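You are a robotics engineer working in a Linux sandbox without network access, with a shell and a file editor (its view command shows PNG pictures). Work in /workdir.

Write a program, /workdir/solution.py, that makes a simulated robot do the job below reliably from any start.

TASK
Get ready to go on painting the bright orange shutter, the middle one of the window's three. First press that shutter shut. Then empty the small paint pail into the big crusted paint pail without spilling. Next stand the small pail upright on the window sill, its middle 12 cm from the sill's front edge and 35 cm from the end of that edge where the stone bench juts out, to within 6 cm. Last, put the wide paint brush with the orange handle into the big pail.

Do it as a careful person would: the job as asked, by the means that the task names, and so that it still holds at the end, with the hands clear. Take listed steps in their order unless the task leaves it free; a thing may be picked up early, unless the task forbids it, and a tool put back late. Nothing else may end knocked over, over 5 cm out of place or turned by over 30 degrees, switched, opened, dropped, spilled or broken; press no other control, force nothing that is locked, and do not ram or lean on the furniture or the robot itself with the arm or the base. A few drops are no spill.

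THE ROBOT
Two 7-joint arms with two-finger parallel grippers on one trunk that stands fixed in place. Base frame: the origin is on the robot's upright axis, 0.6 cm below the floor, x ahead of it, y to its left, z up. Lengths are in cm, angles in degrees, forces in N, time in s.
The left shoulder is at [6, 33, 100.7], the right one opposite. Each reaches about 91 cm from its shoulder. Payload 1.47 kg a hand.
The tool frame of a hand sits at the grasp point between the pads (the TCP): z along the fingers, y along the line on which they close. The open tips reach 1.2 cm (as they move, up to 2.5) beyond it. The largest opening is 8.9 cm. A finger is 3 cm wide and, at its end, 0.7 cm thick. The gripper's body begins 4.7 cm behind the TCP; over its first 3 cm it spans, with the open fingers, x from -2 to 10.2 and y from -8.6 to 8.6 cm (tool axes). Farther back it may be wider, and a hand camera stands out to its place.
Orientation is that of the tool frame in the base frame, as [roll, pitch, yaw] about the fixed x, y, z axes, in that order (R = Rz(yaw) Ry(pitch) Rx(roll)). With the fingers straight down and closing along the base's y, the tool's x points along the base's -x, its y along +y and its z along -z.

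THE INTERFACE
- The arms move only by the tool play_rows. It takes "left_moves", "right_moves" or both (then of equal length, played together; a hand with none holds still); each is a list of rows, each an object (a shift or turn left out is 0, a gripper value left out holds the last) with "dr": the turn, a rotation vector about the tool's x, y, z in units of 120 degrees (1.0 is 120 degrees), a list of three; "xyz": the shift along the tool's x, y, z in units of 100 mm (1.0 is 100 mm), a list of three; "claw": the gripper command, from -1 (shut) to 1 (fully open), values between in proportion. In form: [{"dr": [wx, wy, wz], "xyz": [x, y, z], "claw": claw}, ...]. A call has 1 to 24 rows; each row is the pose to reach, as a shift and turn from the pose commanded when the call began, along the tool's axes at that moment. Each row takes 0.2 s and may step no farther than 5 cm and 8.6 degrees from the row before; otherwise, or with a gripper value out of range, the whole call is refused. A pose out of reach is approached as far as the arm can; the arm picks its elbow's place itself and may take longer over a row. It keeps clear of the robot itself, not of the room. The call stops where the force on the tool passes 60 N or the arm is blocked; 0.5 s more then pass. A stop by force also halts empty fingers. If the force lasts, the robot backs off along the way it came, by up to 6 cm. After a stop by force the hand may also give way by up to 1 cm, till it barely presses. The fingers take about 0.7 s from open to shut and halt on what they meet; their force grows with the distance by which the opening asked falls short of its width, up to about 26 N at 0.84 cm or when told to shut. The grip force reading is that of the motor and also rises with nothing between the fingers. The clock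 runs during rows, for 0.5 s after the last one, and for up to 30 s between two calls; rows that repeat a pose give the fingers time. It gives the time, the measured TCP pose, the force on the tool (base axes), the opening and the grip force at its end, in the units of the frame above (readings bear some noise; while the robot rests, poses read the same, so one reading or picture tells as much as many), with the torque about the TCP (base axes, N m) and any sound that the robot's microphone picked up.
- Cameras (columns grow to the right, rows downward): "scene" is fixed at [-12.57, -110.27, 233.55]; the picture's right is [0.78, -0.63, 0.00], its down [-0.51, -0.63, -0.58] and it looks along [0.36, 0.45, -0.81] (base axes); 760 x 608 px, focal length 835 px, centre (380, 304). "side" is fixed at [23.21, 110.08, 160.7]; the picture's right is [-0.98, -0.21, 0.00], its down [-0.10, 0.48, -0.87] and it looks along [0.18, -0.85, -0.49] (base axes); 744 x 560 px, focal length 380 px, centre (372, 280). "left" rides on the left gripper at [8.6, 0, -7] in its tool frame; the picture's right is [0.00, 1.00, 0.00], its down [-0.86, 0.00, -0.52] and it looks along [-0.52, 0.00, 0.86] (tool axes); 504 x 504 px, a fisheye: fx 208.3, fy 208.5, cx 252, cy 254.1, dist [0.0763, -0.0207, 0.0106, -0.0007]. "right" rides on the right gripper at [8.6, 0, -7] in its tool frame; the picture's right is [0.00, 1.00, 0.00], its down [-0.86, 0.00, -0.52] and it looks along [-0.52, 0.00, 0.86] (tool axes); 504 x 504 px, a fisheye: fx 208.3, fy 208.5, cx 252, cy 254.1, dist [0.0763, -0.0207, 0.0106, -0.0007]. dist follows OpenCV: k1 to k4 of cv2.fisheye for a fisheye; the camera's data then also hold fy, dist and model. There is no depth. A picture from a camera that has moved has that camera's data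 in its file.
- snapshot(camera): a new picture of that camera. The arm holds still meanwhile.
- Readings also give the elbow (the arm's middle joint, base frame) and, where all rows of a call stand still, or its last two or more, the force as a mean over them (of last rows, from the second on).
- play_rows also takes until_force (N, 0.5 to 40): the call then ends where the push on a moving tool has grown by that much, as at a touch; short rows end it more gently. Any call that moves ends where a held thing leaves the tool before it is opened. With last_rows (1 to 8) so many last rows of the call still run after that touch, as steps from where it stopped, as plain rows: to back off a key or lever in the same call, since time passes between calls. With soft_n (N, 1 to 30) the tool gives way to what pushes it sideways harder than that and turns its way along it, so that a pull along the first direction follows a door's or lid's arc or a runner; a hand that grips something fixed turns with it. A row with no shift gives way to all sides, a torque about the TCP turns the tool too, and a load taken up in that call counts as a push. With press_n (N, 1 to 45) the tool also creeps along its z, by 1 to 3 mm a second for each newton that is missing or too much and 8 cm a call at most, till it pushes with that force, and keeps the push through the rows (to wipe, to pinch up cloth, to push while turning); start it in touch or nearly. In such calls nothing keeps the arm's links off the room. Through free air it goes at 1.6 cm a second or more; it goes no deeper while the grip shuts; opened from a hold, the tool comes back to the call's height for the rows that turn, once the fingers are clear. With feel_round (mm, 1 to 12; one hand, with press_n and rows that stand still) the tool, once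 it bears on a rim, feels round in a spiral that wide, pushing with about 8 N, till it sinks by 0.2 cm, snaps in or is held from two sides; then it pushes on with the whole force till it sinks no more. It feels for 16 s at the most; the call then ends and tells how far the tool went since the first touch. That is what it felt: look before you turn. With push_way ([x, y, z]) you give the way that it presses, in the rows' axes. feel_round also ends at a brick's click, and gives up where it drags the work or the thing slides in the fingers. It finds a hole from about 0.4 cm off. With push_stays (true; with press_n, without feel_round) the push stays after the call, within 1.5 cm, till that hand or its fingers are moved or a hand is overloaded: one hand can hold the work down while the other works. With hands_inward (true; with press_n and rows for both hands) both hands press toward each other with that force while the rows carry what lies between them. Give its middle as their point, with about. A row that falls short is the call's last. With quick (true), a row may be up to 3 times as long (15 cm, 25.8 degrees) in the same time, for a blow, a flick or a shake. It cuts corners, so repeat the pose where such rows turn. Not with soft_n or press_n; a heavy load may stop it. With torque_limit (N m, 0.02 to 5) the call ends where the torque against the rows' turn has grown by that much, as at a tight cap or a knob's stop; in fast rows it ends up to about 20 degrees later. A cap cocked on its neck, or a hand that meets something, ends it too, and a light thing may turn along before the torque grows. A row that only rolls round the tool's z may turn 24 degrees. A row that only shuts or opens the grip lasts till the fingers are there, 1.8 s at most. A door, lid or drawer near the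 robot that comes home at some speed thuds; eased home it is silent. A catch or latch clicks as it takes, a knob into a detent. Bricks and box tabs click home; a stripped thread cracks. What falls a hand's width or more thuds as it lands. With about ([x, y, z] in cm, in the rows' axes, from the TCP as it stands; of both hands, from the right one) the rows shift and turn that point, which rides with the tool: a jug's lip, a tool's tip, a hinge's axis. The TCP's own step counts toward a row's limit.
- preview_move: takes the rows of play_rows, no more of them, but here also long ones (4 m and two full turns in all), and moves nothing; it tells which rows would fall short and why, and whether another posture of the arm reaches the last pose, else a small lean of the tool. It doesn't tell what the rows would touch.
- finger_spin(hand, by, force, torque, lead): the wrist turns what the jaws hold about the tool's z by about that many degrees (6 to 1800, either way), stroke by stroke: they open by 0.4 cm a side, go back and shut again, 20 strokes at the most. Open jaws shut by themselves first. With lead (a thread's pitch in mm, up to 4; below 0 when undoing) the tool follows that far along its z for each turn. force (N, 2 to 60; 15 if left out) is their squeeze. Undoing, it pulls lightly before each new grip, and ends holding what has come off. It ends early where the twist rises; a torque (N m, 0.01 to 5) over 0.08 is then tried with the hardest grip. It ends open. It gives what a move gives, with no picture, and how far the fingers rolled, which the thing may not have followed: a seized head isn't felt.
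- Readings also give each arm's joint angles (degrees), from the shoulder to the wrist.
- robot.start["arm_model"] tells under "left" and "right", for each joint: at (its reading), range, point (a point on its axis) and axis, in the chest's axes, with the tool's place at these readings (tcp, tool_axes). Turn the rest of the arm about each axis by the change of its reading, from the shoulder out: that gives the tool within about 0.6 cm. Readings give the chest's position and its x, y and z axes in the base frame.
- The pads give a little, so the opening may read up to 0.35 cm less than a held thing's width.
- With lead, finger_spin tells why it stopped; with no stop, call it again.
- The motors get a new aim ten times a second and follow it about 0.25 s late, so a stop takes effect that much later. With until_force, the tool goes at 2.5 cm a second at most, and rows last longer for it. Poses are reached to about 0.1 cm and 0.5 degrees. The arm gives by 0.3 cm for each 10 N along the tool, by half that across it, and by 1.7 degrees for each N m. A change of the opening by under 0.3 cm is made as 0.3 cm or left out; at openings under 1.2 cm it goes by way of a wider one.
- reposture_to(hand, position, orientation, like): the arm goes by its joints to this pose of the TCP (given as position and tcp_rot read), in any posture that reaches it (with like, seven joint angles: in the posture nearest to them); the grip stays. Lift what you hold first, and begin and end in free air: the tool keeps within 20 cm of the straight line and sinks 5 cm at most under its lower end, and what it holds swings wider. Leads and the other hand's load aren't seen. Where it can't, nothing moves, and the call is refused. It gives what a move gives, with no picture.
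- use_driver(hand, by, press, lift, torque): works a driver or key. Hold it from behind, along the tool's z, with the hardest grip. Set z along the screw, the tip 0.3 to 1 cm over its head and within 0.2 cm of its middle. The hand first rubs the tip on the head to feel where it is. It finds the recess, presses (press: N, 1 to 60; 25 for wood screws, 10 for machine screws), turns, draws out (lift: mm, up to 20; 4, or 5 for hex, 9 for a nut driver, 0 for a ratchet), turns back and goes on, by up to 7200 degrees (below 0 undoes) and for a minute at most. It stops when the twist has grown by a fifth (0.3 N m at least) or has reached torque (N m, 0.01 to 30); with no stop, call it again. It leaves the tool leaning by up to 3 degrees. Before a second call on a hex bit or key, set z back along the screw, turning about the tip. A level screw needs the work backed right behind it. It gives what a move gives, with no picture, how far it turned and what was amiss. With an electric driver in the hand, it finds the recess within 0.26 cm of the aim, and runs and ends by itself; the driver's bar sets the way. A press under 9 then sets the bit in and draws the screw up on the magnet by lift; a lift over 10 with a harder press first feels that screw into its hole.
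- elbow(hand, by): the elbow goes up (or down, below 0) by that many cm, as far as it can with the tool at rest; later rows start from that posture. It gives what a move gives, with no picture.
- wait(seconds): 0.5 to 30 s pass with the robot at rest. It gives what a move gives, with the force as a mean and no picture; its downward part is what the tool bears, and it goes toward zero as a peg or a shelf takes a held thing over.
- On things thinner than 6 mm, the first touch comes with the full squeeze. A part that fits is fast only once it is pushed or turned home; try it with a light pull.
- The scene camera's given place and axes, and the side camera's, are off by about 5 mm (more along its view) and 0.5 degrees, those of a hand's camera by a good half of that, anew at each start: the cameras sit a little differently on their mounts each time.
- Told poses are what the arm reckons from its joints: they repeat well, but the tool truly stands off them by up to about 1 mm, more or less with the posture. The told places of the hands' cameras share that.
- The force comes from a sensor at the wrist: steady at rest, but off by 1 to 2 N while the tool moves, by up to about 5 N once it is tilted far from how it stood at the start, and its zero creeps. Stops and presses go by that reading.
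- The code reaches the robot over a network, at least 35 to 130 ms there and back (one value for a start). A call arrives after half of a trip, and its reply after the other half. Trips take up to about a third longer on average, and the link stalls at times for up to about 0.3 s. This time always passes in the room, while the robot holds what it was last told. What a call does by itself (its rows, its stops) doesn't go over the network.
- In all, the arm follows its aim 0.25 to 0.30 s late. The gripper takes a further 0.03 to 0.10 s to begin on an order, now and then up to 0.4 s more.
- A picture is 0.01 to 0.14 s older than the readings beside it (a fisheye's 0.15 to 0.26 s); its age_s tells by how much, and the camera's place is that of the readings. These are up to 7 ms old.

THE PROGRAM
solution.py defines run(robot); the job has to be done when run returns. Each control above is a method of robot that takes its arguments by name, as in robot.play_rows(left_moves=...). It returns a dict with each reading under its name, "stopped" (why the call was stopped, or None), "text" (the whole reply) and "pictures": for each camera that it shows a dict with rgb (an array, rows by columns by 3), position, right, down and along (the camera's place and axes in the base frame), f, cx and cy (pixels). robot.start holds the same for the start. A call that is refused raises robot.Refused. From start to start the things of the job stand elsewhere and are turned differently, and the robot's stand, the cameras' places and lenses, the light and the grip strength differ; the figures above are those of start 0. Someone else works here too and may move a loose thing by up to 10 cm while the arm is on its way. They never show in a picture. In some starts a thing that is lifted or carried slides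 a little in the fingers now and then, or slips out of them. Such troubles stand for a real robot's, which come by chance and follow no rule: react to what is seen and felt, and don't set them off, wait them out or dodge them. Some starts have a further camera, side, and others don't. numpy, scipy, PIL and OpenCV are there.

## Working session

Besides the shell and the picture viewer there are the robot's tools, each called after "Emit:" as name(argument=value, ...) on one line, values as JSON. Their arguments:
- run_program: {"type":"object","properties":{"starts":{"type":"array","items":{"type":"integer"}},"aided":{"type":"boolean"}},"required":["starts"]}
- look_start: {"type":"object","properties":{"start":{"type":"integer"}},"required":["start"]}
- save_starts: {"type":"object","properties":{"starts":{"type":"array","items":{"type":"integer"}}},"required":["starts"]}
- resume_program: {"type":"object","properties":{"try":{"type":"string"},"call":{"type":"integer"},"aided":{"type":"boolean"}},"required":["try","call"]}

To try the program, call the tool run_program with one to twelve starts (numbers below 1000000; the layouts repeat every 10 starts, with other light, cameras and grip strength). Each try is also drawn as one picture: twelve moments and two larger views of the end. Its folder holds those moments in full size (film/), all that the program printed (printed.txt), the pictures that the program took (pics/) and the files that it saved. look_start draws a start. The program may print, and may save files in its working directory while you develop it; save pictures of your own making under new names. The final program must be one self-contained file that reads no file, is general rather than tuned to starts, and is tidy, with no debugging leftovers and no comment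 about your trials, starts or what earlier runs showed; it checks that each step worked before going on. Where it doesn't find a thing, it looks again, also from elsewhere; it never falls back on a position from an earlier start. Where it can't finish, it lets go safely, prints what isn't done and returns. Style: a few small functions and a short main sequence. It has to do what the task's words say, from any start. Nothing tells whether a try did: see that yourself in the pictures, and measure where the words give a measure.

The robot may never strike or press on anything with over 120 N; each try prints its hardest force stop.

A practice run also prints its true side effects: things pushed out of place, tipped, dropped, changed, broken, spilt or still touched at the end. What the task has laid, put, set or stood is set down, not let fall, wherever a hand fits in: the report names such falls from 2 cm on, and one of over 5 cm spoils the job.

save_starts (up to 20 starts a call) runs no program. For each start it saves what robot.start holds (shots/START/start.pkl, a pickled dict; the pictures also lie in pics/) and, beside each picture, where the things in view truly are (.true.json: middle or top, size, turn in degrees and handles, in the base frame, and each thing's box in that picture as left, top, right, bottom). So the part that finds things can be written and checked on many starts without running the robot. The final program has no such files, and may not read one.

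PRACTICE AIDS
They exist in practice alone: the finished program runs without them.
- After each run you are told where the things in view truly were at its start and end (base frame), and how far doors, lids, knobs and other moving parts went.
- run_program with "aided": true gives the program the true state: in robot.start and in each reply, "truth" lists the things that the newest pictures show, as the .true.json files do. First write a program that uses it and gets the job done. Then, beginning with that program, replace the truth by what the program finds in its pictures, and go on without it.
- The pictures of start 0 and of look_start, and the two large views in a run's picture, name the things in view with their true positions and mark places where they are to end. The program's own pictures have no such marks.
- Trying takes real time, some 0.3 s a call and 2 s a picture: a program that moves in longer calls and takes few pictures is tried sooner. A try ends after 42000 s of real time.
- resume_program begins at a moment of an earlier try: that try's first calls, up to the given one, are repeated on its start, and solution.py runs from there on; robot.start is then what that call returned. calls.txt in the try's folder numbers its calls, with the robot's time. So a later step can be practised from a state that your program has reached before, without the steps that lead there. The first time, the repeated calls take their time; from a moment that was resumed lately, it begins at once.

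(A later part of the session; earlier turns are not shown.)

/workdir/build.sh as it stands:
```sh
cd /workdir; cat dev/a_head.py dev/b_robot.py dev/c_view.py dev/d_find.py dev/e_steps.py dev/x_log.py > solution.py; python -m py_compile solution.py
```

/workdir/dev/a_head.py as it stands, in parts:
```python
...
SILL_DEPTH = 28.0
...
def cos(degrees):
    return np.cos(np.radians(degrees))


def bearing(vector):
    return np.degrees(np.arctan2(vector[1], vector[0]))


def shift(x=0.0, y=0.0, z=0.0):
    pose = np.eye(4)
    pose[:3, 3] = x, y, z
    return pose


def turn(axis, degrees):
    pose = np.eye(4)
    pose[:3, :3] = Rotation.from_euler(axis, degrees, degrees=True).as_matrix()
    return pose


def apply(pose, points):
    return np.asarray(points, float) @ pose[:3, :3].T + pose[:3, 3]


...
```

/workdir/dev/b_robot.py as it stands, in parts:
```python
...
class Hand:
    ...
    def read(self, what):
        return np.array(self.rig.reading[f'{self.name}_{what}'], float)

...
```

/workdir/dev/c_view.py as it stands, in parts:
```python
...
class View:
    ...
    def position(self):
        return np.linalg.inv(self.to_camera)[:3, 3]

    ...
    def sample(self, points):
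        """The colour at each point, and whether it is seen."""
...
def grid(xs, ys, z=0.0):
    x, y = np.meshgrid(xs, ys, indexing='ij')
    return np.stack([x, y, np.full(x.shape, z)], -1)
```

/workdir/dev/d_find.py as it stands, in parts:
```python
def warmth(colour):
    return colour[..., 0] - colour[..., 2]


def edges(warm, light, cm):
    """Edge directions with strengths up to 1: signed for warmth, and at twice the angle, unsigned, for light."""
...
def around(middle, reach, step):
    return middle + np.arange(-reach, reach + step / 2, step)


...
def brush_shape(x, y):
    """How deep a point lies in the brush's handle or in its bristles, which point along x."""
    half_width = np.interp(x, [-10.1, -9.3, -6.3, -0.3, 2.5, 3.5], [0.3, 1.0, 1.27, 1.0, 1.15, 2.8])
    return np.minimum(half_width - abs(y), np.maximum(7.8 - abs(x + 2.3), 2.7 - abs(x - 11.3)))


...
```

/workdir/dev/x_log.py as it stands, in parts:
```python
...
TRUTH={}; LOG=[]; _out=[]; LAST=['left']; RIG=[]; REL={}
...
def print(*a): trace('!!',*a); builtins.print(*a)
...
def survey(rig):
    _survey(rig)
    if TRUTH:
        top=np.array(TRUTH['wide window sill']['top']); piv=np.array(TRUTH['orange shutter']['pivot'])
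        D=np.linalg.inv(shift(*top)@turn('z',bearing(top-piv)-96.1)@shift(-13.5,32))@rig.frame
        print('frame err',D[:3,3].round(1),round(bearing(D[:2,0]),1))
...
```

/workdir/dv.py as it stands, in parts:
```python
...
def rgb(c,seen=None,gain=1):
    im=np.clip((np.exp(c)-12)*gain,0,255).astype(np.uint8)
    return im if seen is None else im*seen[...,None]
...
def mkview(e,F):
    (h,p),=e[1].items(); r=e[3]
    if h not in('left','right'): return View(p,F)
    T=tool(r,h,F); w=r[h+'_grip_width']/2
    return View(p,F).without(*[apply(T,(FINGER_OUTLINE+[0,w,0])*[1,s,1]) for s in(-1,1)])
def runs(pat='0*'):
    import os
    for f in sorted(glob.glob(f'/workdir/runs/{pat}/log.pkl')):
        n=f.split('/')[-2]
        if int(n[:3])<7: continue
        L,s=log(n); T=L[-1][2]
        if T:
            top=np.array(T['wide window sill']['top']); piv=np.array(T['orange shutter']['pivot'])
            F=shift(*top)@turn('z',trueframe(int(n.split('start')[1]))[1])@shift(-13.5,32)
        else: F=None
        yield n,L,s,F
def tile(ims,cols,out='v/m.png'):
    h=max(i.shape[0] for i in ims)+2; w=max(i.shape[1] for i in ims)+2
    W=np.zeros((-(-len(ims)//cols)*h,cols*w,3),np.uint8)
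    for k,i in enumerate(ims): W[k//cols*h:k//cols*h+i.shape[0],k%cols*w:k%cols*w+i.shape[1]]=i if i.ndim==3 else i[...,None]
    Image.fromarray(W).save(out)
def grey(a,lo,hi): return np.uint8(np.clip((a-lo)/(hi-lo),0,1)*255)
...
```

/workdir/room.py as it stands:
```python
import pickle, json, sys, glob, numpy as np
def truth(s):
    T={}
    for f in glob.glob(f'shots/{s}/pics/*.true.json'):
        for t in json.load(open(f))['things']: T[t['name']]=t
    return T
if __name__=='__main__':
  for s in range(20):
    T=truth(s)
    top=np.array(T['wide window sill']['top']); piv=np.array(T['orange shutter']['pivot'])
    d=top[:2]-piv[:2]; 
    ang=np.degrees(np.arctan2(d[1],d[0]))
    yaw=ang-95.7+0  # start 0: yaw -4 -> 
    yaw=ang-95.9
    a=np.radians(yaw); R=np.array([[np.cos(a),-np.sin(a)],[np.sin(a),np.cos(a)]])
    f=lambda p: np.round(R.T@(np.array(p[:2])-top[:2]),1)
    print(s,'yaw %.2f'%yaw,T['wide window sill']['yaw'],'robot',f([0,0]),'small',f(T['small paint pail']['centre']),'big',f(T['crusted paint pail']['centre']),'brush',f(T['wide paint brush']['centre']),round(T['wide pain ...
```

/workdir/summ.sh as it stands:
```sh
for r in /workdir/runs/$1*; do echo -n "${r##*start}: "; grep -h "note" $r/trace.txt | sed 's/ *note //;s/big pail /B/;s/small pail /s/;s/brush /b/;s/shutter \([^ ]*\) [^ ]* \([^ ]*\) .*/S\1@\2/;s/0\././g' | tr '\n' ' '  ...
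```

Emit:
run_program(starts=[32,35,37,39,40,41,43,44,46,48], aided=true)

```text
start 32: the program ran to its end; ended at 202 s after 137 calls; force stops 0; side effects: none; picture: runs/012_start32/film.png
truly, at the start (base frame, cm): orange shutter middle [67.3, -74.2, 128.9], turned to 13.0 degrees (shut 0.0, open 100.0); small paint pail middle [57.0, 25.0, 77.9], turned 81.0 degrees; crusted paint pail middle [51.5, -4.6, 79.7], turned -87.0 degrees; wide window sill top [50.7, 38.3, 71.6], turned -87.0 degrees; wide paint brush middle [48.7, -69.8, 72.5], turned 31.0 degrees
truly, at the end (base frame, cm): orange shutter middle [71.4, -73.9, 128.9], turned to -0.0 degrees (shut 0.0, open 100.0); small paint pail middle [49.6, 34.8, 77.9], turned 140.0 degrees; crusted paint pail middle [51.5, -4.6, 79.7], turned -87.0 degrees; wide window sill top [50.7, 38.3, 71.6], turned -87.0 degrees; wide paint brush middle [49.8, -7.0, 81.5], turned 53.0 degrees; bristles middle [55.6, 0.8, 74.4], turned to -1.6 degrees (shut 0.0, open 28.0); dull red shutter foot bolt middle [66.2, -16.4, 77.4], slid to 2.5 (shut 2.5, open 0.0); water spray bottle trigger middle [58.1, 61.7, 89.7], turned to -0.0 degrees (shut 0.0, open 20.0); water spray bottle middle [55.3, 60.5, 82.9], turned -157.0 degrees; dull red shutter middle [69.6, -31.8, 128.7], turned to 0.0 degrees (shut 0.0, open 100.0)
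truly, parts that move: orange shutter turns from 0 (shut) to 100 (open) degrees: 13 at the start, -0 to 13 on the way, -0 at the end; water spray bottle trigger turns from 0 (shut) to 20 (open) degrees: -0 at the start, -0 to -0 on the way, -0 at the end; orange shutter foot bolt slides from 25 (shut) to 0 (open) mm: 0 at the start, 0 to 0 on the way, 0 at the end; bristles turns from 0 (shut) to 28 (open) degrees: 0.2 at the start, -1.9 to 0.3 on the way, -1.6 at the end; brown shutter foot bolt slides from 25 (shut) to 0 (open) mm: 0 at the start, 0 to 0 on the way, 0 at the end; dull red shutter turns from 0 (shut) to 100 (open) degrees: 0 at the start, 0 to 0 on the way, 0 at the end; dull red shutter foot bolt slides from 25 (shut) to 0 (open) mm: 25 at the start, 25 to 25 on the way, 25 at the end
frame err [ 0.3 -0.3 -0.4] -0.1
All done.

start 35: the program ran to its end; ended at 195 s after 135 calls; force stops 0; side effects: none; picture: runs/012_start35/film.png
truly, at the start (base frame, cm): orange shutter middle [71.9, -69.6, 128.2], turned to 13.0 degrees (shut 0.0, open 100.0); small paint pail middle [56.0, 30.2, 77.3], turned 142.0 degrees; crusted paint pail middle [55.3, -5.0, 79.0], turned -175.0 degrees; wide window sill top [50.3, 42.0, 71.0], turned -85.0 degrees; wide paint brush middle [53.2, -66.0, 71.8], turned 33.0 degrees
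truly, at the end (base frame, cm): orange shutter middle [76.1, -69.1, 128.2], turned to -0.0 degrees (shut 0.0, open 100.0); small paint pail middle [49.8, 38.5, 77.3], turned 154.0 degrees; crusted paint pail middle [55.3, -5.0, 79.0], turned -175.0 degrees; wide window sill top [50.3, 42.0, 71.0], turned -85.0 degrees; wide paint brush middle [53.6, -7.5, 80.5], turned 54.0 degrees; dull red shutter foot bolt middle [68.2, -11.9, 76.8], slid to 2.5 (shut 2.5, open 0.0); bristles middle [59.3, 0.3, 73.3], turned to -1.7 degrees (shut 0.0, open 28.0); water spray bottle trigger middle [56.6, 65.7, 89.0], turned to -0.0 degrees (shut 0.0, open 20.0); water spray bottle middle [53.8, 64.4, 82.2], turned -155.0 degrees; dull red shutter middle [72.3, -27.1, 128.1], turned to 0.0 degrees (shut 0.0, open 100.0)
truly, parts that move: orange shutter turns from 0 (shut) to 100 (open) degrees: 13 at the start, -0 to 13 on the way, -0 at the end; water spray bottle trigger turns from 0 (shut) to 20 (open) degrees: -0 at the start, -0 to -0 on the way, -0 at the end; dull red shutter foot bolt slides from 25 (shut) to 0 (open) mm: 25 at the start, 25 to 25 on the way, 25 at the end; orange shutter foot bolt slides from 25 (shut) to 0 (open) mm: 0 at the start, 0 to 0 on the way, 0 at the end; bristles turns from 0 (shut) to 28 (open) degrees: 0.2 at the start, -8.3 to 0.3 on the way, -1.7 at the end; brown shutter foot bolt slides from 25 (shut) to 0 (open) mm: 0 at the start, 0 to 0 on the way, 0 at the end; dull red shutter turns from 0 (shut) to 100 (open) degrees: 0 at the start, 0 to 0 on the way, 0 at the end
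frame err [ 0.5 -0.4 -0.7] -0.2
moved empty_pail/take_pail/grip small paint pail [ 17.8 -43.8   7. ] -> [ 18.4 -43.3   7.4] 4 142.0 140.0
All done.

start 37: the program ran to its end; ended at 210 s after 136 calls; force stops 0; side effects: none; picture: runs/012_start37/film.png
truly, at the start (base frame, cm): orange shutter middle [74.8, -67.3, 130.0], turned to 13.0 degrees (shut 0.0, open 100.0); small paint pail middle [59.5, 32.8, 79.1], turned 127.0 degrees; crusted paint pail middle [53.6, -4.5, 80.9], turned 1.0 degrees; wide window sill top [53.1, 44.3, 72.8], turned -85.0 degrees; wide paint brush middle [56.0, -63.7, 73.7], turned 33.0 degrees
truly, at the end (base frame, cm): orange shutter middle [78.9, -66.8, 130.0], turned to -0.0 degrees (shut 0.0, open 100.0); small paint pail middle [52.8, 41.0, 79.1], turned 139.0 degrees; crusted paint pail middle [53.6, -4.5, 80.9], turned 1.0 degrees; wide window sill top [53.1, 44.3, 72.8], turned -85.0 degrees; wide paint brush middle [51.8, -6.9, 82.2], turned 54.0 degrees; bristles middle [57.5, 0.9, 75.1], turned to -1.8 degrees (shut 0.0, open 28.0); dull red shutter foot bolt middle [71.0, -9.6, 78.6], slid to 2.5 (shut 2.5, open 0.0); water spray bottle trigger middle [59.3, 68.0, 90.9], turned to -0.0 degrees (shut 0.0, open 20.0); water spray bottle middle [56.5, 66.7, 84.1], turned -155.0 degrees; dull red shutter middle [75.1, -24.8, 129.9], turned to 0.0 degrees (shut 0.0, open 100.0)
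truly, parts that move: orange shutter turns from 0 (shut) to 100 (open) degrees: 13 at the start, -0 to 13 on the way, -0 at the end; water spray bottle trigger turns from 0 (shut) to 20 (open) degrees: -0 at the start, -0 to -0 on the way, -0 at the end; dull red shutter foot bolt slides from 25 (shut) to 0 (open) mm: 25 at the start, 25 to 25 on the way, 25 at the end; orange shutter foot bolt slides from 25 (shut) to 0 (open) mm: 0 at the start, 0 to 0 on the way, 0 at the end; bristles turns from 0 (shut) to 28 (open) degrees: 0.2 at the start, -1.8 to 0.3 on the way, -1.8 at the end; brown shutter foot bolt slides from 25 (shut) to 0 (open) mm: 0 at the start, 0 to 0 on the way, 0 at the end; dull red shutter turns from 0 (shut) to 100 (open) degrees: 0 at the start, 0 to 0 on the way, 0 at the end
frame err [ 0.5 -0.4  0.4] 0.2
All done.

start 39: the program ran to its end; ended at 205 s after 136 calls; force stops 0; side effects: none; picture: runs/012_start39/film.png
truly, at the start (base frame, cm): orange shutter middle [60.6, -81.1, 129.5], turned to 13.0 degrees (shut 0.0, open 100.0); small paint pail middle [54.8, 22.1, 78.5], turned 85.0 degrees; crusted paint pail middle [51.1, -7.1, 80.3], turned -143.0 degrees; wide window sill top [49.4, 32.0, 72.3], turned -90.0 degrees; wide paint brush middle [42.3, -75.8, 73.1], turned 28.0 degrees; dull red shutter middle [64.9, -38.8, 129.3], turned to 0.0 degrees (shut 0.0, open 100.0)
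truly, at the end (base frame, cm): orange shutter middle [64.8, -81.0, 129.5], turned to -0.0 degrees (shut 0.0, open 100.0); small paint pail middle [48.6, 28.7, 78.5], turned 127.0 degrees; crusted paint pail middle [51.1, -7.1, 80.3], turned -143.0 degrees; wide window sill top [49.4, 32.0, 72.3], turned -90.0 degrees; wide paint brush middle [49.2, -9.5, 81.7], turned 51.0 degrees; bristles middle [55.4, -2.0, 74.6], turned to -1.7 degrees (shut 0.0, open 28.0); dull red shutter foot bolt middle [62.2, -23.3, 78.1], slid to 2.5 (shut 2.5, open 0.0); water spray bottle trigger middle [57.8, 55.0, 90.3], turned to -0.0 degrees (shut 0.0, open 20.0); water spray bottle middle [54.9, 54.0, 83.5], turned -160.0 degrees; dull red shutter middle [64.9, -38.8, 129.3], turned to 0.0 degrees (shut 0.0, open 100.0)
truly, parts that move: orange shutter turns from 0 (shut) to 100 (open) degrees: 13 at the start, -0 to 13 on the way, -0 at the end; dull red shutter turns from 0 (shut) to 100 (open) degrees: 0 at the start, 0 to 0 on the way, 0 at the end; water spray bottle trigger turns from 0 (shut) to 20 (open) degrees: -0 at the start, -0 to -0 on the way, -0 at the end; orange shutter foot bolt slides from 25 (shut) to 0 (open) mm: 0 at the start, 0 to 0 on the way, 0 at the end; bristles turns from 0 (shut) to 28 (open) degrees: 0.2 at the start, -6.7 to 0.3 on the way, -1.7 at the end; brown shutter foot bolt slides from 25 (shut) to 0 (open) mm: 0 at the start, 0 to 0 on the way, 0 at the end; dull red shutter foot bolt slides from 25 (shut) to 0 (open) mm: 25 at the start, 25 to 25 on the way, 25 at the end
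frame err [ 0.8 -0.3 -0.3] -0.1
All done.

start 40: the program ran to its end; ended at 194 s after 135 calls; force stops 0; side effects: none; picture: runs/012_start40/film.png
truly, at the start (base frame, cm): orange shutter middle [60.7, -79.3, 129.8], turned to 13.0 degrees (shut 0.0, open 100.0); small paint pail middle [57.2, 27.8, 78.9], turned 40.0 degrees; crusted paint pail middle [55.2, -4.1, 80.7], turned 85.0 degrees; wide window sill top [58.0, 34.4, 72.6], turned -94.0 degrees; wide paint brush middle [42.9, -72.6, 73.5], turned 24.0 degrees
truly, at the end (base frame, cm): orange shutter middle [64.9, -79.5, 129.8], turned to -0.0 degrees (shut 0.0, open 100.0); small paint pail middle [56.7, 31.3, 78.9], turned 41.0 degrees; crusted paint pail middle [55.2, -4.1, 80.7], turned 85.0 degrees; wide window sill top [58.0, 34.4, 72.6], turned -94.0 degrees; wide paint brush middle [53.2, -6.3, 82.1], turned 46.0 degrees; bristles middle [59.9, 0.7, 75.0], turned to -0.8 degrees (shut 0.0, open 28.0); dull red shutter foot bolt middle [66.7, -21.8, 78.4], slid to 2.5 (shut 2.5, open 0.0); water spray bottle trigger middle [68.2, 56.7, 90.7], turned to -0.0 degrees (shut 0.0, open 20.0); water spray bottle middle [65.2, 55.9, 83.9], turned -164.0 degrees; dull red shutter middle [68.2, -37.5, 129.7], turned to 0.0 degrees (shut 0.0, open 100.0)
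truly, parts that move: orange shutter turns from 0 (shut) to 100 (open) degrees: 13 at the start, -0 to 13 on the way, -0 at the end; water spray bottle trigger turns from 0 (shut) to 20 (open) degrees: -0 at the start, -0 to -0 on the way, -0 at the end; orange shutter foot bolt slides from 25 (shut) to 0 (open) mm: 0 at the start, 0 to 0 on the way, 0 at the end; bristles turns from 0 (shut) to 28 (open) degrees: 0.2 at the start, -0.8 to 0.3 on the way, -0.8 at the end; brown shutter foot bolt slides from 25 (shut) to 0 (open) mm: 0 at the start, 0 to 0 on the way, 0 at the end; dull red shutter turns from 0 (shut) to 100 (open) degrees: 0 at the start, 0 to 0 on the way, 0 at the end; dull red shutter foot bolt slides from 25 (shut) to 0 (open) mm: 25 at the start, 25 to 25 on the way, 25 at the end
frame err [ 0.4 -0.4 -0. ] -0.1
All done.

start 41: the program crashed; ended at 38 s after 35 calls; force stops 0; side effects: none; picture: runs/012_start41/film.png
truly, at the start (base frame, cm): orange shutter middle [82.2, -65.8, 130.2], turned to 13.0 degrees (shut 0.0, open 100.0); small paint pail middle [66.7, 41.8, 79.3], turned 65.0 degrees; crusted paint pail middle [68.9, 6.2, 81.0], turned -79.0 degrees; wide paint brush middle [63.6, -61.3, 73.8], turned 30.0 degrees
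truly, at the end (base frame, cm): orange shutter middle [82.2, -65.8, 130.2], turned to 13.0 degrees (shut 0.0, open 100.0); small paint pail middle [66.7, 41.8, 79.3], turned 65.0 degrees; crusted paint pail middle [68.9, 6.2, 81.0], turned -79.0 degrees; wide paint brush middle [63.6, -61.3, 73.8], turned 30.0 degrees
truly, parts that move: orange shutter turns from 0 (shut) to 100 (open) degrees: 13 at the start, 13 to 13 on the way, 13 at the end; water spray bottle trigger turns from 0 (shut) to 20 (open) degrees: -0 at the start, -0 to -0 on the way, -0 at the end; dull red shutter foot bolt slides from 25 (shut) to 0 (open) mm: 25 at the start, 25 to 25 on the way, 25 at the end
Traceback (most recent call last):
  File "solution.py", line 780, in run
    try: _run(robot)
         ~~~~^^^^^^^
  File "solution.py", line 719, in run
    while to_do and succeeds(to_do[0][0], rig):
                    ~~~~~~~~^^^^^^^^^^^^^^^^^^
  File "solution.py", line 705, in succeeds
    step(rig)
    ~~~~^^^^^
  File "solution.py", line 774, in survey
    top=np.array(TRUTH['wide window sill']['top']); piv=np.array(TRUTH['orange shutter']['pivot'])
                 ~~~~~^^^^^^^^^^^^^^^^^^^^
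KeyError: 'wide window sill'

start 43: the program ran to its end; ended at 200 s after 138 calls; force stops 0; side effects: wide paint brush was let fall 3 cm into its place; picture: runs/012_start43/film.png
truly, at the start (base frame, cm): orange shutter middle [59.4, -81.9, 128.5], turned to 13.0 degrees (shut 0.0, open 100.0); small paint pail middle [58.7, 20.3, 77.6], turned 155.0 degrees; crusted paint pail middle [50.7, -15.4, 79.3], turned -12.0 degrees; wide window sill top [55.3, 31.8, 71.3], turned -94.0 degrees; wide paint brush middle [41.5, -75.4, 72.1], turned 24.0 degrees; dull red shutter middle [66.3, -39.9, 128.4], turned to 0.0 degrees (shut 0.0, open 100.0)
truly, at the end (base frame, cm): orange shutter middle [63.6, -82.0, 128.5], turned to -0.0 degrees (shut 0.0, open 100.0); small paint pail middle [54.2, 28.6, 77.6], turned 153.0 degrees; crusted paint pail middle [50.7, -15.4, 79.3], turned -12.0 degrees; wide window sill top [55.3, 31.8, 71.3], turned -94.0 degrees; wide paint brush middle [48.6, -17.6, 81.1], turned 47.0 degrees; bristles middle [55.3, -10.5, 74.0], turned to -0.5 degrees (shut 0.0, open 28.0); dull red shutter foot bolt middle [64.6, -24.3, 77.1], slid to 2.5 (shut 2.5, open 0.0); water spray bottle trigger middle [65.1, 54.2, 89.3], turned to -0.0 degrees (shut 0.0, open 20.0); water spray bottle middle [62.2, 53.4, 82.5], turned -164.0 degrees; dull red shutter middle [66.3, -39.9, 128.4], turned to 0.0 degrees (shut 0.0, open 100.0)
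truly, parts that move: orange shutter turns from 0 (shut) to 100 (open) degrees: 13 at the start, -0 to 13 on the way, -0 at the end; dull red shutter turns from 0 (shut) to 100 (open) degrees: 0 at the start, 0 to 0 on the way, 0 at the end; water spray bottle trigger turns from 0 (shut) to 20 (open) degrees: -0 at the start, -0 to -0 on the way, -0 at the end; orange shutter foot bolt slides from 25 (shut) to 0 (open) mm: 0 at the start, 0 to 0 on the way, 0 at the end; bristles turns from 0 (shut) to 28 (open) degrees: 0.2 at the start, -0.5 to 0.3 on the way, -0.5 at the end; brown shutter foot bolt slides from 25 (shut) to 0 (open) mm: 0 at the start, 0 to 0 on the way, 0 at the end; dull red shutter foot bolt slides from 25 (shut) to 0 (open) mm: 25 at the start, 25 to 25 on the way, 25 at the end
frame err [ 0.8 -0.3  0.8] -0.3
All done.

start 44: the program ran to its end; ended at 189 s after 135 calls; force stops 0; side effects: none; picture: runs/012_start44/film.png
truly, at the start (base frame, cm): orange shutter middle [46.6, -55.3, 128.3], turned to 13.0 degrees (shut 0.0, open 100.0); small paint pail middle [45.3, 45.1, 77.3], turned 93.0 degrees; crusted paint pail middle [41.4, 9.2, 79.1], turned 30.0 degrees; wide window sill top [47.4, 58.4, 71.0], turned -96.0 degrees; wide paint brush middle [28.9, -48.0, 71.9], turned 22.0 degrees; dull red shutter middle [55.3, -13.7, 128.1], turned to 0.0 degrees (shut 0.0, open 100.0)
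truly, at the end (base frame, cm): orange shutter middle [50.7, -55.6, 128.3], turned to -0.0 degrees (shut 0.0, open 100.0); small paint pail middle [45.9, 55.1, 77.3], turned 95.0 degrees; crusted paint pail middle [41.4, 9.2, 79.1], turned 30.0 degrees; wide window sill top [47.4, 58.4, 71.0], turned -96.0 degrees; wide paint brush middle [39.2, 7.0, 80.7], turned 43.0 degrees; dull red shutter foot bolt middle [54.3, 2.0, 76.8], slid to 2.5 (shut 2.5, open 0.0); bristles middle [46.3, 13.6, 73.6], turned to -1.3 degrees (shut 0.0, open 28.0); water spray bottle trigger middle [58.2, 80.4, 89.1], turned to -0.0 degrees (shut 0.0, open 20.0); water spray bottle middle [55.2, 79.7, 82.3], turned -166.0 degrees; dull red shutter middle [55.3, -13.7, 128.1], turned to 0.0 degrees (shut 0.0, open 100.0)
truly, parts that move: orange shutter turns from 0 (shut) to 100 (open) degrees: 13 at the start, -0 to 13 on the way, -0 at the end; dull red shutter turns from 0 (shut) to 100 (open) degrees: 0 at the start, 0 to 0 on the way, 0 at the end; water spray bottle trigger turns from 0 (shut) to 20 (open) degrees: -0 at the start, -0 to -0 on the way, -0 at the end; dull red shutter foot bolt slides from 25 (shut) to 0 (open) mm: 25 at the start, 25 to 25 on the way, 25 at the end; brown shutter foot bolt slides from 25 (shut) to 0 (open) mm: 0 at the start, 0 to 0 on the way, 0 at the end; orange shutter foot bolt slides from 25 (shut) to 0 (open) mm: 0 at the start, 0 to 0 on the way, 0 at the end; bristles turns from 0 (shut) to 28 (open) degrees: 0.2 at the start, -8 to 0.4 on the way, -1.3 at the end
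frame err [ 0.2 -0.6  0.3] -0.1
slid empty_pail/tilt_pail small paint pail [-0.   0.5  0.5] 34
slid empty_pail/tilt_pail small paint pail [ 0.  -0.7 -0.5] 59
slid empty_pail/tilt_pail small paint pail [-0.1 -0.2 -0.6] 2
All done.

start 46: the program ran to its end; ended at 191 s after 135 calls; force stops 0; side effects: none; picture: runs/012_start46/film.png
truly, at the start (base frame, cm): orange shutter middle [60.7, -59.6, 128.5], turned to 13.0 degrees (shut 0.0, open 100.0); small paint pail middle [38.7, 39.6, 77.5], turned 52.0 degrees; crusted paint pail middle [46.1, 12.0, 79.3], turned -178.0 degrees; wide window sill top [42.4, 52.7, 71.3], turned -87.0 degrees; wide paint brush middle [42.1, -55.4, 72.1], turned 31.0 degrees
truly, at the end (base frame, cm): orange shutter middle [64.9, -59.2, 128.5], turned to -0.0 degrees (shut 0.0, open 100.0); small paint pail middle [41.2, 50.0, 77.5], turned 97.0 degrees; crusted paint pail middle [46.1, 12.0, 79.3], turned -178.0 degrees; wide window sill top [42.4, 52.7, 71.3], turned -87.0 degrees; wide paint brush middle [44.0, 9.8, 80.8], turned 51.0 degrees; dull red shutter foot bolt middle [58.7, -1.8, 77.1], slid to 2.5 (shut 2.5, open 0.0); water spray bottle trigger middle [49.4, 76.2, 89.3], turned to -0.0 degrees (shut 0.0, open 20.0); water spray bottle middle [46.6, 74.9, 82.5], turned -157.0 degrees; dull red shutter middle [62.3, -17.1, 128.3], turned to 0.0 degrees (shut 0.0, open 100.0)
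truly, parts that move: orange shutter turns from 0 (shut) to 100 (open) degrees: 13 at the start, -0 to 13 on the way, -0 at the end; water spray bottle trigger turns from 0 (shut) to 20 (open) degrees: -0 at the start, -0 to -0 on the way, -0 at the end; dull red shutter turns from 0 (shut) to 100 (open) degrees: 0 at the start, 0 to 0 on the way, 0 at the end; orange shutter foot bolt slides from 25 (shut) to 0 (open) mm: 0 at the start, 0 to 0 on the way, 0 at the end; bristles turns from 0 (shut) to 28 (open) degrees: 0.2 at the start, -1.6 to 0.3 on the way, -1.5 at the end; brown shutter foot bolt slides from 25 (shut) to 0 (open) mm: 0 at the start, 0 to 0 on the way, 0 at the end; dull red shutter foot bolt slides from 25 (shut) to 0 (open) mm: 25 at the start, 25 to 25 on the way, 25 at the end
frame err [-0.4 -0.  -0.2] 0.2
All done.

start 48: the program ran to its end; ended at 196 s after 136 calls; force stops 0; side effects: none; picture: runs/012_start48/film.png
truly, at the start (base frame, cm): orange shutter middle [46.8, -62.3, 128.8], turned to 13.0 degrees (shut 0.0, open 100.0); small paint pail middle [45.2, 44.2, 77.9], turned -6.0 degrees; crusted paint pail middle [39.9, 12.5, 79.6], turned -101.0 degrees; wide window sill top [46.5, 51.4, 71.6], turned -96.0 degrees; wide paint brush middle [29.0, -55.3, 72.4], turned 22.0 degrees; dull red shutter middle [55.1, -20.6, 128.7], turned to 0.0 degrees (shut 0.0, open 100.0)
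truly, at the end (base frame, cm): orange shutter middle [50.9, -62.6, 128.8], turned to -0.0 degrees (shut 0.0, open 100.0); small paint pail middle [45.0, 48.6, 77.9], turned -5.0 degrees; crusted paint pail middle [39.9, 12.5, 79.6], turned -101.0 degrees; wide window sill top [46.5, 51.4, 71.6], turned -96.0 degrees; wide paint brush middle [37.8, 10.4, 81.2], turned 44.0 degrees; bristles middle [44.7, 17.2, 74.2], turned to -1.8 degrees (shut 0.0, open 28.0); water spray bottle trigger middle [57.1, 73.5, 89.6], turned to -0.0 degrees (shut 0.0, open 20.0); dull red shutter foot bolt middle [53.9, -4.9, 77.4], slid to 2.5 (shut 2.5, open 0.0); water spray bottle middle [54.1, 72.7, 82.8], turned -166.0 degrees; dull red shutter middle [55.1, -20.6, 128.7], turned to 0.0 degrees (shut 0.0, open 100.0)
truly, parts that move: orange shutter turns from 0 (shut) to 100 (open) degrees: 13 at the start, -0 to 13 on the way, -0 at the end; dull red shutter turns from 0 (shut) to 100 (open) degrees: 0 at the start, 0 to 0 on the way, 0 at the end; orange shutter foot bolt slides from 25 (shut) to 0 (open) mm: 0 at the start, 0 to 0 on the way, 0 at the end; water spray bottle trigger turns from 0 (shut) to 20 (open) degrees: -0 at the start, -0 to -0 on the way, -0 at the end; brown shutter foot bolt slides from 25 (shut) to 0 (open) mm: 0 at the start, 0 to 0 on the way, 0 at the end; bristles turns from 0 (shut) to 28 (open) degrees: 0.2 at the start, -4.6 to 0.3 on the way, -1.8 at the end; dull red shutter foot bolt slides from 25 (shut) to 0 (open) mm: 25 at the start, 25 to 25 on the way, 25 at the end
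frame err [ 0.3 -0.5  0.2] -0.4
slid empty_pail/tilt_pail small paint pail [ 0.1 -0.6 -0.7] 86
All done.
```

```bash
cd /workdir && sh summ.sh 012; grep -h "put_brush/meets\|release/grip wide" runs/012_start{43,44,35}/trace.txt | cut -c1-150
```

```text
32: B1.1 B1.13 sill .36 .73 B1.12 B1.13 s1.16 S.33@13.0 S.4@13.0 S.39@.0 B1.06 s1.18 B1.15 s.92 B1.13 B.91 B.89 B.55 s1.23 B1.21 b.79 b.54 b.5 B.97 B.88 handle .9 

35: B1.06 B1.15 sill .41 .68 B1.13 B1.12 s1.12 S.39@13.0 S.47@13.0 S.45@1.0 B.73 s1.17 B1.18 s.87 B1.14 B.92 B.92 B.41 s1.15 B1.18 b.73 b.55 b.36 B.96 B.84 handle .83 

37: B1.04 B1.11 sill .36 .7 B1.07 B1.07 s1.13 S.35@13.0 S.38@13.0 S.42@.0 B.75 s1.16 B1.05 s.88 B1.01 B.72 B.74 B.41 s1.2 B1.09 b.8 b.6 b.55 B.85 B.74 handle 1.21 

39: B1.02 B1.1 sill .47 .72 B1.07 B1.08 s1.09 S.29@13.0 S.37@13.0 S.33@-1.0 B.91 s1.14 B1.09 s.91 B1.08 B.78 B.79 B.59 s1.18 B1.12 b.77 b.53 b.48 B.86 B.78 handle 1.12 

40: B.98 B1.03 sill .34 .72 B.99 B.99 s1.17 S.38@13.0 S.44@13.0 S.43@.0 B.69 s1.23 B1.21 s.9 B1.11 B.8 B.83 B.6 s1.17 B1.17 b.88 b.71 b.6 B.92 B.84 handle 1.06 

41: B.7 B1.15 sill .54 .68 B1.12 B1.11 s1.22 

43: B1.09 B1.13 sill .5 .72 B1.08 B1.07 s1.08 S.3@13.0 S.36@14.0 S.34@.0 B.68 s1.16 B1.1 s.9 B1.08 B.82 B.85 B.39 s1.16 B1.15 b.85 b.68 b.53 B.82 B.7 handle 1.08 

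44: B1.0 B1.04 sill .54 .72 B1.0 B1.0 s1.04 S.36@12.0 S.35@12.0 S.32@-1.0 B.61 s1.1 B.92 s.86 B.95 B.68 B.69 B.35 s1.12 B1.02 b.65 b.67 b.46 B.85 B.62 handle 1.27 

46: B.95 B.98 sill .31 .68 B.85 B.85 s1.18 S.35@13.0 S.36@13.0 S.35@.0 B.65 s1.12 B.93 s.77 B.88 B.61 B.64 B.53 s1.16 B.94 b.73 b.65 b.51 B.71 B.66 handle 1.29 

48: B1.17 B1.16 sill .41 .72 B.99 B.99 s1.2 S.35@13.0 S.32@13.0 S.31@.0 B.78 s1.25 B1.13 s.94 B1.12 B.83 B.89 B.66 s1.23 B1.13 b.84 b.84 b.62 B1.1 B.87 handle 1.18 

 185.4 put_brush/meets r [10.1, -80.7, 23.7] F [0.2, -0.5, -1.1] w 1.98 q [-2, -9, 20, 130, 12, 48, -35]  
 193.2 put_brush/meets r [10.2, -80.6, 13.2] F [0.2, -0.4, -0.8] w 1.98 q [-2, 3, 21, 138, 9, 29, -35]  
moved put_brush/release/grip wide paint brush [  9.6 -81.4  11.7] -> [  9.7 -81.4   9. ] 36 46.0 47.0
 174.0 put_brush/meets r [11.1, -82.4, 23.8] F [0.4, -0.3, -0.9] w 1.96 q [-74, -39, 106, 95, 37, 82, -18]  
 181.6 put_brush/meets r [11.3, -82.5, 13.5] F [0.4, -0.2, 0.5] w 1.96 q [-76, -46, 112, 103, 44, 70, -22]  
moved put_brush/release/grip wide paint brush [ 10.3 -83.6  11.6] -> [ 10.8 -83.4   9.4] 36 43.0 43.0
 180.5 put_brush/meets r [12.6, -80.1, 23.6] F [0.0, 0.1, -0.3] w 1.95 q [3, 10, 26, 115, 3, 45, -30]  
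 188.4 put_brush/meets r [12.7, -80.1, 13.3] F [0.1, 0.3, 1.0] w 1.95 q [3, 20, 25, 121, -4, 30, -25] stopped in row 22 (right hand): the force on the
moved put_brush/release/grip wide paint brush [ 11.7 -81.2  12. ] -> [ 12.1 -81.2  10.2] 37 55.0 54.0
```

View /workdir/runs/012_start43/film.png

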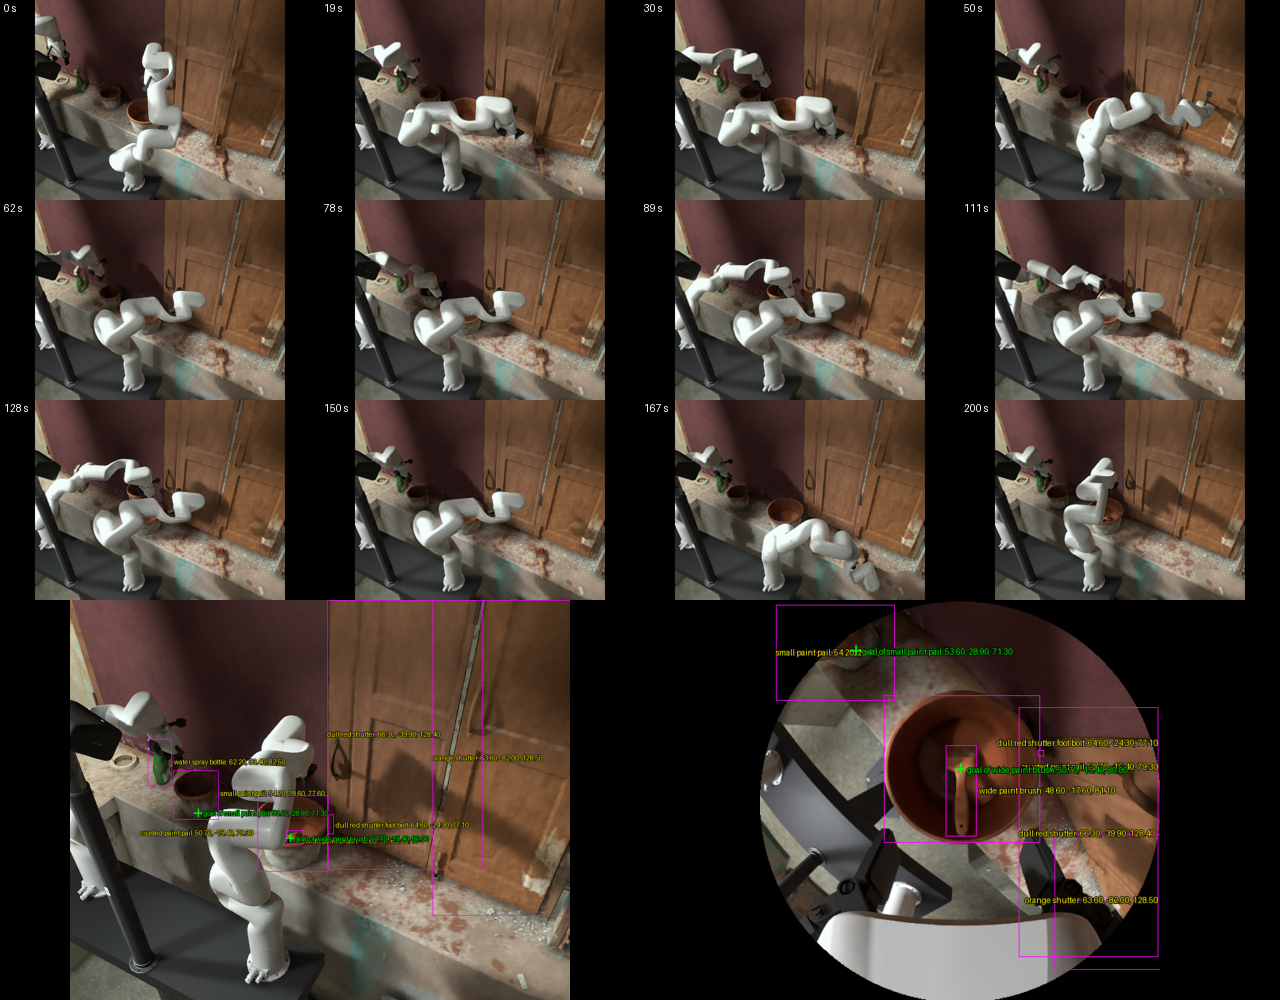

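```bash
cd /workdir && python - <<'E'
p='dv.py'; s=open(p).read()
s=s.replace("        if T:\n","        if T and 'wide window sill' not in T: continue\n        if T:\n").replace("else: F=None","else: F=L[-1][3]['frame']")
open(p,'w').write(s)
p='dev/x_log.py'; s=open(p).read()
s=s.replace("    if TRUTH:\n","    if 'wide window sill' in TRUTH:\n")
open(p,'w').write(s)
E
cat > v14.py <<'E'
from dv import *
ims=[]
for pat in ('012_start35','012_start44','012_start39'):
  for n,L,s,F in runs(pat):
    for e in L:
        if 'take_brush' in e[0]:
            t=e[2]['wide paint brush']; B=shift(*apply(np.linalg.inv(F),t['centre'])[:2])@turn('z',t['yaw']-bearing(F[:2,0]))
            C,seen=mkview(e,F).sample(apply(B,grid(np.arange(20,-14,-.15),np.arange(10,-10,-.15),1.3)))
            m=np.median(warmth(C)[seen]); ims+=[rgb(C,seen,1.3),grey(warmth(C),m-.4,m+.8)*seen]
tile(ims,6)
E
python v14.py
```

```text
(no output)
```

View /workdir/v/m.png

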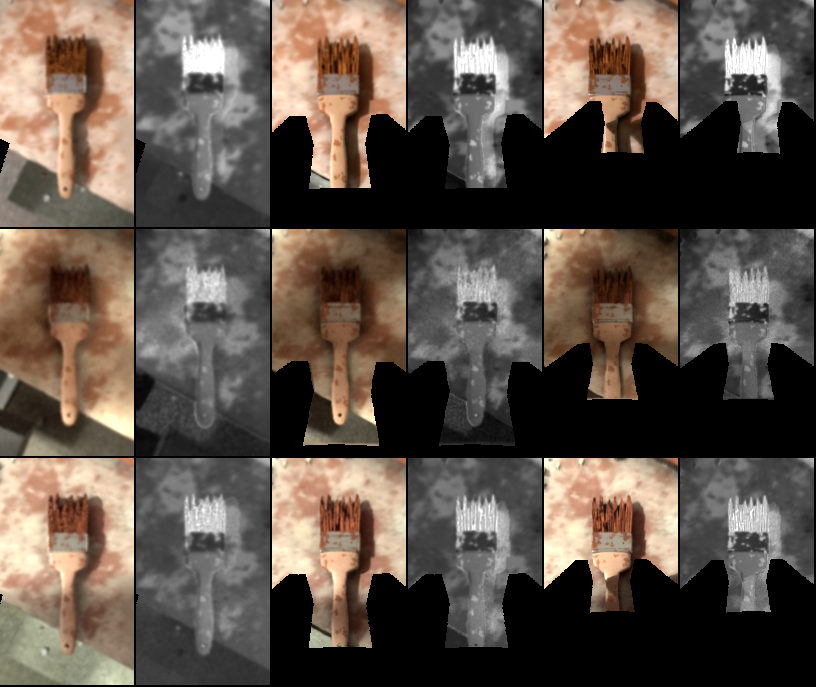

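```bash
cd /workdir && cat > v15.py <<'E'
from dv import *
import sys
def box(x,y,x0,x1,w): return ((x>x0)&(x<x1)&(abs(y)<w)).astype(np.float32)
def maps(view,xs,ys,headings,size=15,height=1.3):
    cm = xs[1] - xs[0]; margin = int(size / cm) + 3
    padded = [along[0] + cm * np.arange(-margin, len(along) + margin) for along in (xs, ys)]
    colour, seen = view.sample(grid(*padded, height))
    found = edges(warmth(colour), colour[..., 1], cm) * ndimage.binary_erosion(seen, iterations=2)[..., None]
    W=np.float32(np.where(seen,warmth(colour),np.median(warmth(colour)[seen])))
    patch = grid(*[cm * np.arange(-margin, margin + 1)] * 2); A=[];B=[]
    for heading in headings:
        x,y=np.moveaxis(apply(turn('z', -heading), patch), -1, 0)[:2]
        inside = np.clip(brush_shape(x,y) / cm + 0.5, 0, 1)
        wanted = edges(0.2 * inside, 0.2 * inside, cm)
        A.append(cv2.matchTemplate(found, wanted, cv2.TM_CCORR) / (wanted ** 2).sum())
        m=lambda k: cv2.matchTemplate(W,k/k.sum(),cv2.TM_CCORR)
        br=m(box(x,y,9,13,2.4)); fe=m(box(x,y,5.8,8.2,2.4))
        B.append(br-fe)
    return np.array(A),np.array(B)
R=[]
for n,L,s,F in runs(sys.argv[1]):
    out=[]
    for e in [e for e in L if 'take_brush' in e[0]][:3]:
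        t=e[2]['wide paint brush']; p=apply(np.linalg.inv(F),t['centre']); h=t['yaw']-bearing(F[:2,0]); v=mkview(e,F)
        xs,ys,hs=np.arange(-3, SILL_DEPTH, 0.3),around(v.position[1], 30, 0.3),np.arange(-180,180,4)
        A,B=maps(v,xs,ys,hs)
        H,X,Y=np.meshgrid(hs,xs,ys,indexing='ij')
        d=np.hypot(X-p[0],Y-p[1]); near=(d<1.2)&(abs(H-h)<5); far=(d>2.5)|(abs(H-h)>15)
        row=[]
        for S in (A,A+0.5*np.clip(B,-1,.6),A*np.clip(B/0.5,0,1)): row+=[S[near].max(),S[far].max()]
        k=np.unravel_index(np.argmax(A*near),A.shape); k2=np.unravel_index(np.argmax(S*far),A.shape)
        out.append('%.2f/%.2f %.2f/%.2f %.2f/%.2f'%tuple(row)+' c%.2f (%2d,%3d,%4d)'%(B[k],X[k2]-p[0],Y[k2]-p[1],H[k2]-h))
    print(n[9:].rjust(2),' | '.join(out).replace('0.','.'))
E
python v15.py '01*'
```

```text
20 .82/.56 1.12/.86 .82/.56 c.85 (20, 10,-180) | .58/.44 .88/.74 .58/.44 c.83 (18, 12,-168) | .48/.47 .78/.77 .48/.47 c.81 (21,  9,-184)
26 .79/.51 1.09/.79 .79/.51 c.81 (20, 10,-179) | .71/.50 1.01/.80 .71/.50 c.80 (20,  9,-183) | .54/.52 .84/.82 .54/.52 c.81 (20,  9,-183)
 4 .89/.52 1.19/.82 .89/.52 c.97 (18, 12,-168) | .89/.47 1.19/.74 .89/.44 c.87 (18, 11,-172) | .73/.45 1.03/.75 .73/.45 c.87 (18, 12,-168)
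 8 
30 .85/.51 1.15/.79 .85/.51 c.72 (20, 10,-180) | .63/.43 .93/.73 .63/.43 c.68 (20,  9,-184) | .54/.45 .84/.75 .54/.45 c.71 (21,  9,-184)
31 .81/.52 1.11/.80 .81/.51 c.89 ( 0,  0, -15) | .71/.48 1.01/.78 .71/.48 c.84 (21,  9,-183) | .61/.44 .91/.74 .61/.44 c.84 (21,  9,-187)
32 
33 .79/.51 1.09/.81 .79/.51 c.76 (19, 10,-179) | .52/.44 .82/.74 .52/.44 c.70 (20,  9,-183) | .46/.45 .76/.75 .46/.45 c.68 (20,  9,-187)
35 
36 .88/.53 1.18/.83 .88/.53 c.90 (19, 10,-179) | .78/.52 1.08/.82 .78/.52 c.85 (20,  9,-183) | .60/.50 .90/.80 .60/.50 c.89 (20,  9,-183)
37 
39 
 8 .88/.48 1.18/.78 .88/.48 c.93 (19, 10,-179) | .89/.53 1.19/.81 .89/.53 c.90 (20,  9,-183) | .63/.53 .93/.83 .63/.53 c.92 (20,  9,-183)
32 .85/.50 1.15/.80 .85/.50 c.79 (20, 11,-180) | .60/.43 .90/.72 .60/.43 c.74 ( 0,  0,  15) | .55/.43 .85/.71 .55/.43 c.75 (18, 13,-168)
35 .80/.48 1.10/.78 .80/.48 c.94 (20, 11,-179) | .53/.46 .83/.76 .53/.46 c.91 (18, 12,-167) | .40/.43 .70/.73 .40/.43 c.89 (18, 13,-167)
37 .88/.52 1.18/.82 .88/.52 c.91 (19, 11,-175) | .65/.48 .95/.78 .65/.48 c.89 (20, 10,-183) | .61/.46 .91/.76 .61/.46 c.92 (20, 10,-183)
39 .82/.49 1.12/.73 .82/.46 c.62 (19, 11,-176) | .57/.41 .87/.64 .57/.39 c.59 (21,  9,-184) | .53/.43 .82/.66 .53/.40 c.59 (20,  9,-184)
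40 .93/.57 1.23/.87 .93/.57 c1.05 (19, 10,-180) | .75/.46 1.05/.76 .75/.46 c.98 (20,  9,-184) | .63/.49 .93/.79 .63/.49 c1.04 (21,  9,-184)
43 .93/.54 1.23/.84 .93/.54 c.98 (20, 10,-179) | .74/.45 1.04/.74 .74/.45 c.95 ( 0,  0, -15) | .57/.46 .87/.76 .57/.46 c.99 (21,  9,-183)
44 .71/.48 1.01/.68 .71/.41 c.61 (20, 10,-180) | .73/.42 .97/.61 .72/.35 c.49 ( 1, -2,  11) | .50/.42 .77/.63 .50/.35 c.54 ( 1, -2,  11)
46 .78/.49 1.08/.73 .78/.47 c.66 (19, 10,-179) | .71/.46 1.01/.73 .71/.46 c.66 (20, 10,-183) | .54/.49 .84/.75 .54/.49 c.64 (20, 10,-183)
48 .92/.52 1.22/.82 .92/.52 c.88 (19, 11,-179) | .90/.56 1.20/.83 .90/.56 c.88 (20, 10,-183) | .68/.50 .98/.80 .68/.50 c.88 (20,  9,-187)
```

```bash
cd /workdir && python - <<'E'
s=open('v15.py').read()
s=s.replace("B.append(br-fe)","su=m(box(x,y,8,18,6)-box(x,y,8,14.5,3.3)); B.append(np.minimum(br-fe,1.5*(br-su)))")
s=s.replace("for S in (A,A+0.5*np.clip(B,-1,.6),A*np.clip(B/0.5,0,1)):","ok=(X-10*cos(H)<28)&(X+13*cos(H)<28)\n        for S in (A*ok,A*np.clip(B/0.5,0,1),ok*(A+0.5*np.clip(B,-1,.6))):")
s=s.replace("    print(n[9:]","    if out: print(n[9:]")
open('v15.py','w').write(s)
E
python v15.py '012*'
```

```text
32 .85/.45 .85/.50 1.15/.72 c.79 ( 1, -2,  11) | .60/.43 .60/.43 .90/.69 c.74 ( 1,  0,  15) | .55/.40 .55/.43 .85/.64 c.75 ( 0,  1, -16)
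35 .80/.46 .80/.48 1.10/.73 c.94 ( 1, -2,   8) | .53/.45 .53/.46 .83/.74 c.91 ( 0,  0,  16) | .40/.38 .40/.43 .70/.66 c.89 ( 2, -2,  20)
37 .88/.48 .88/.52 1.18/.75 c.91 ( 0,  0, -15) | .65/.44 .65/.48 .95/.74 c.89 ( 0,  0,  16) | .61/.39 .61/.46 .91/.63 c.92 ( 2, -2,  20)
39 .82/.42 .82/.46 1.12/.68 c.62 ( 1, -2,  11) | .57/.41 .57/.39 .87/.64 c.59 ( 1, -1,  11) | .53/.36 .53/.40 .82/.57 c.59 ( 2, -2,  15)
40 .93/.49 .93/.57 1.23/.76 c1.05 ( 0,  0, -16) | .75/.44 .75/.46 1.05/.70 c.98 ( 0,  0, -16) | .63/.40 .63/.49 .93/.67 c1.04 ( 0,  0, -16)
43 .93/.51 .93/.54 1.23/.78 c.98 ( 0,  0, -15) | .74/.45 .74/.45 1.04/.72 c.95 ( 0,  0, -15) | .57/.42 .57/.46 .87/.68 c.99 ( 0,  0, -15)
44 .71/.42 .71/.41 1.01/.67 c.61 ( 1, -2,  11) | .73/.42 .72/.35 .97/.60 c.49 ( 1, -2,  11) | .50/.36 .50/.35 .77/.62 c.54 ( 1, -2,  11)
46 .78/.43 .78/.47 1.08/.72 c.66 (-1,  3, -19) | .71/.40 .71/.46 1.01/.69 c.66 ( 1, -2,  12) | .54/.40 .54/.49 .84/.63 c.64 ( 1, -1,  16)
48 .92/.42 .92/.52 1.22/.72 c.88 ( 1, -2,  12) | .90/.44 .90/.56 1.20/.73 c.88 ( 4, 15, -91) | .68/.41 .68/.50 .98/.70 c.88 ( 4, 15, -91)
```

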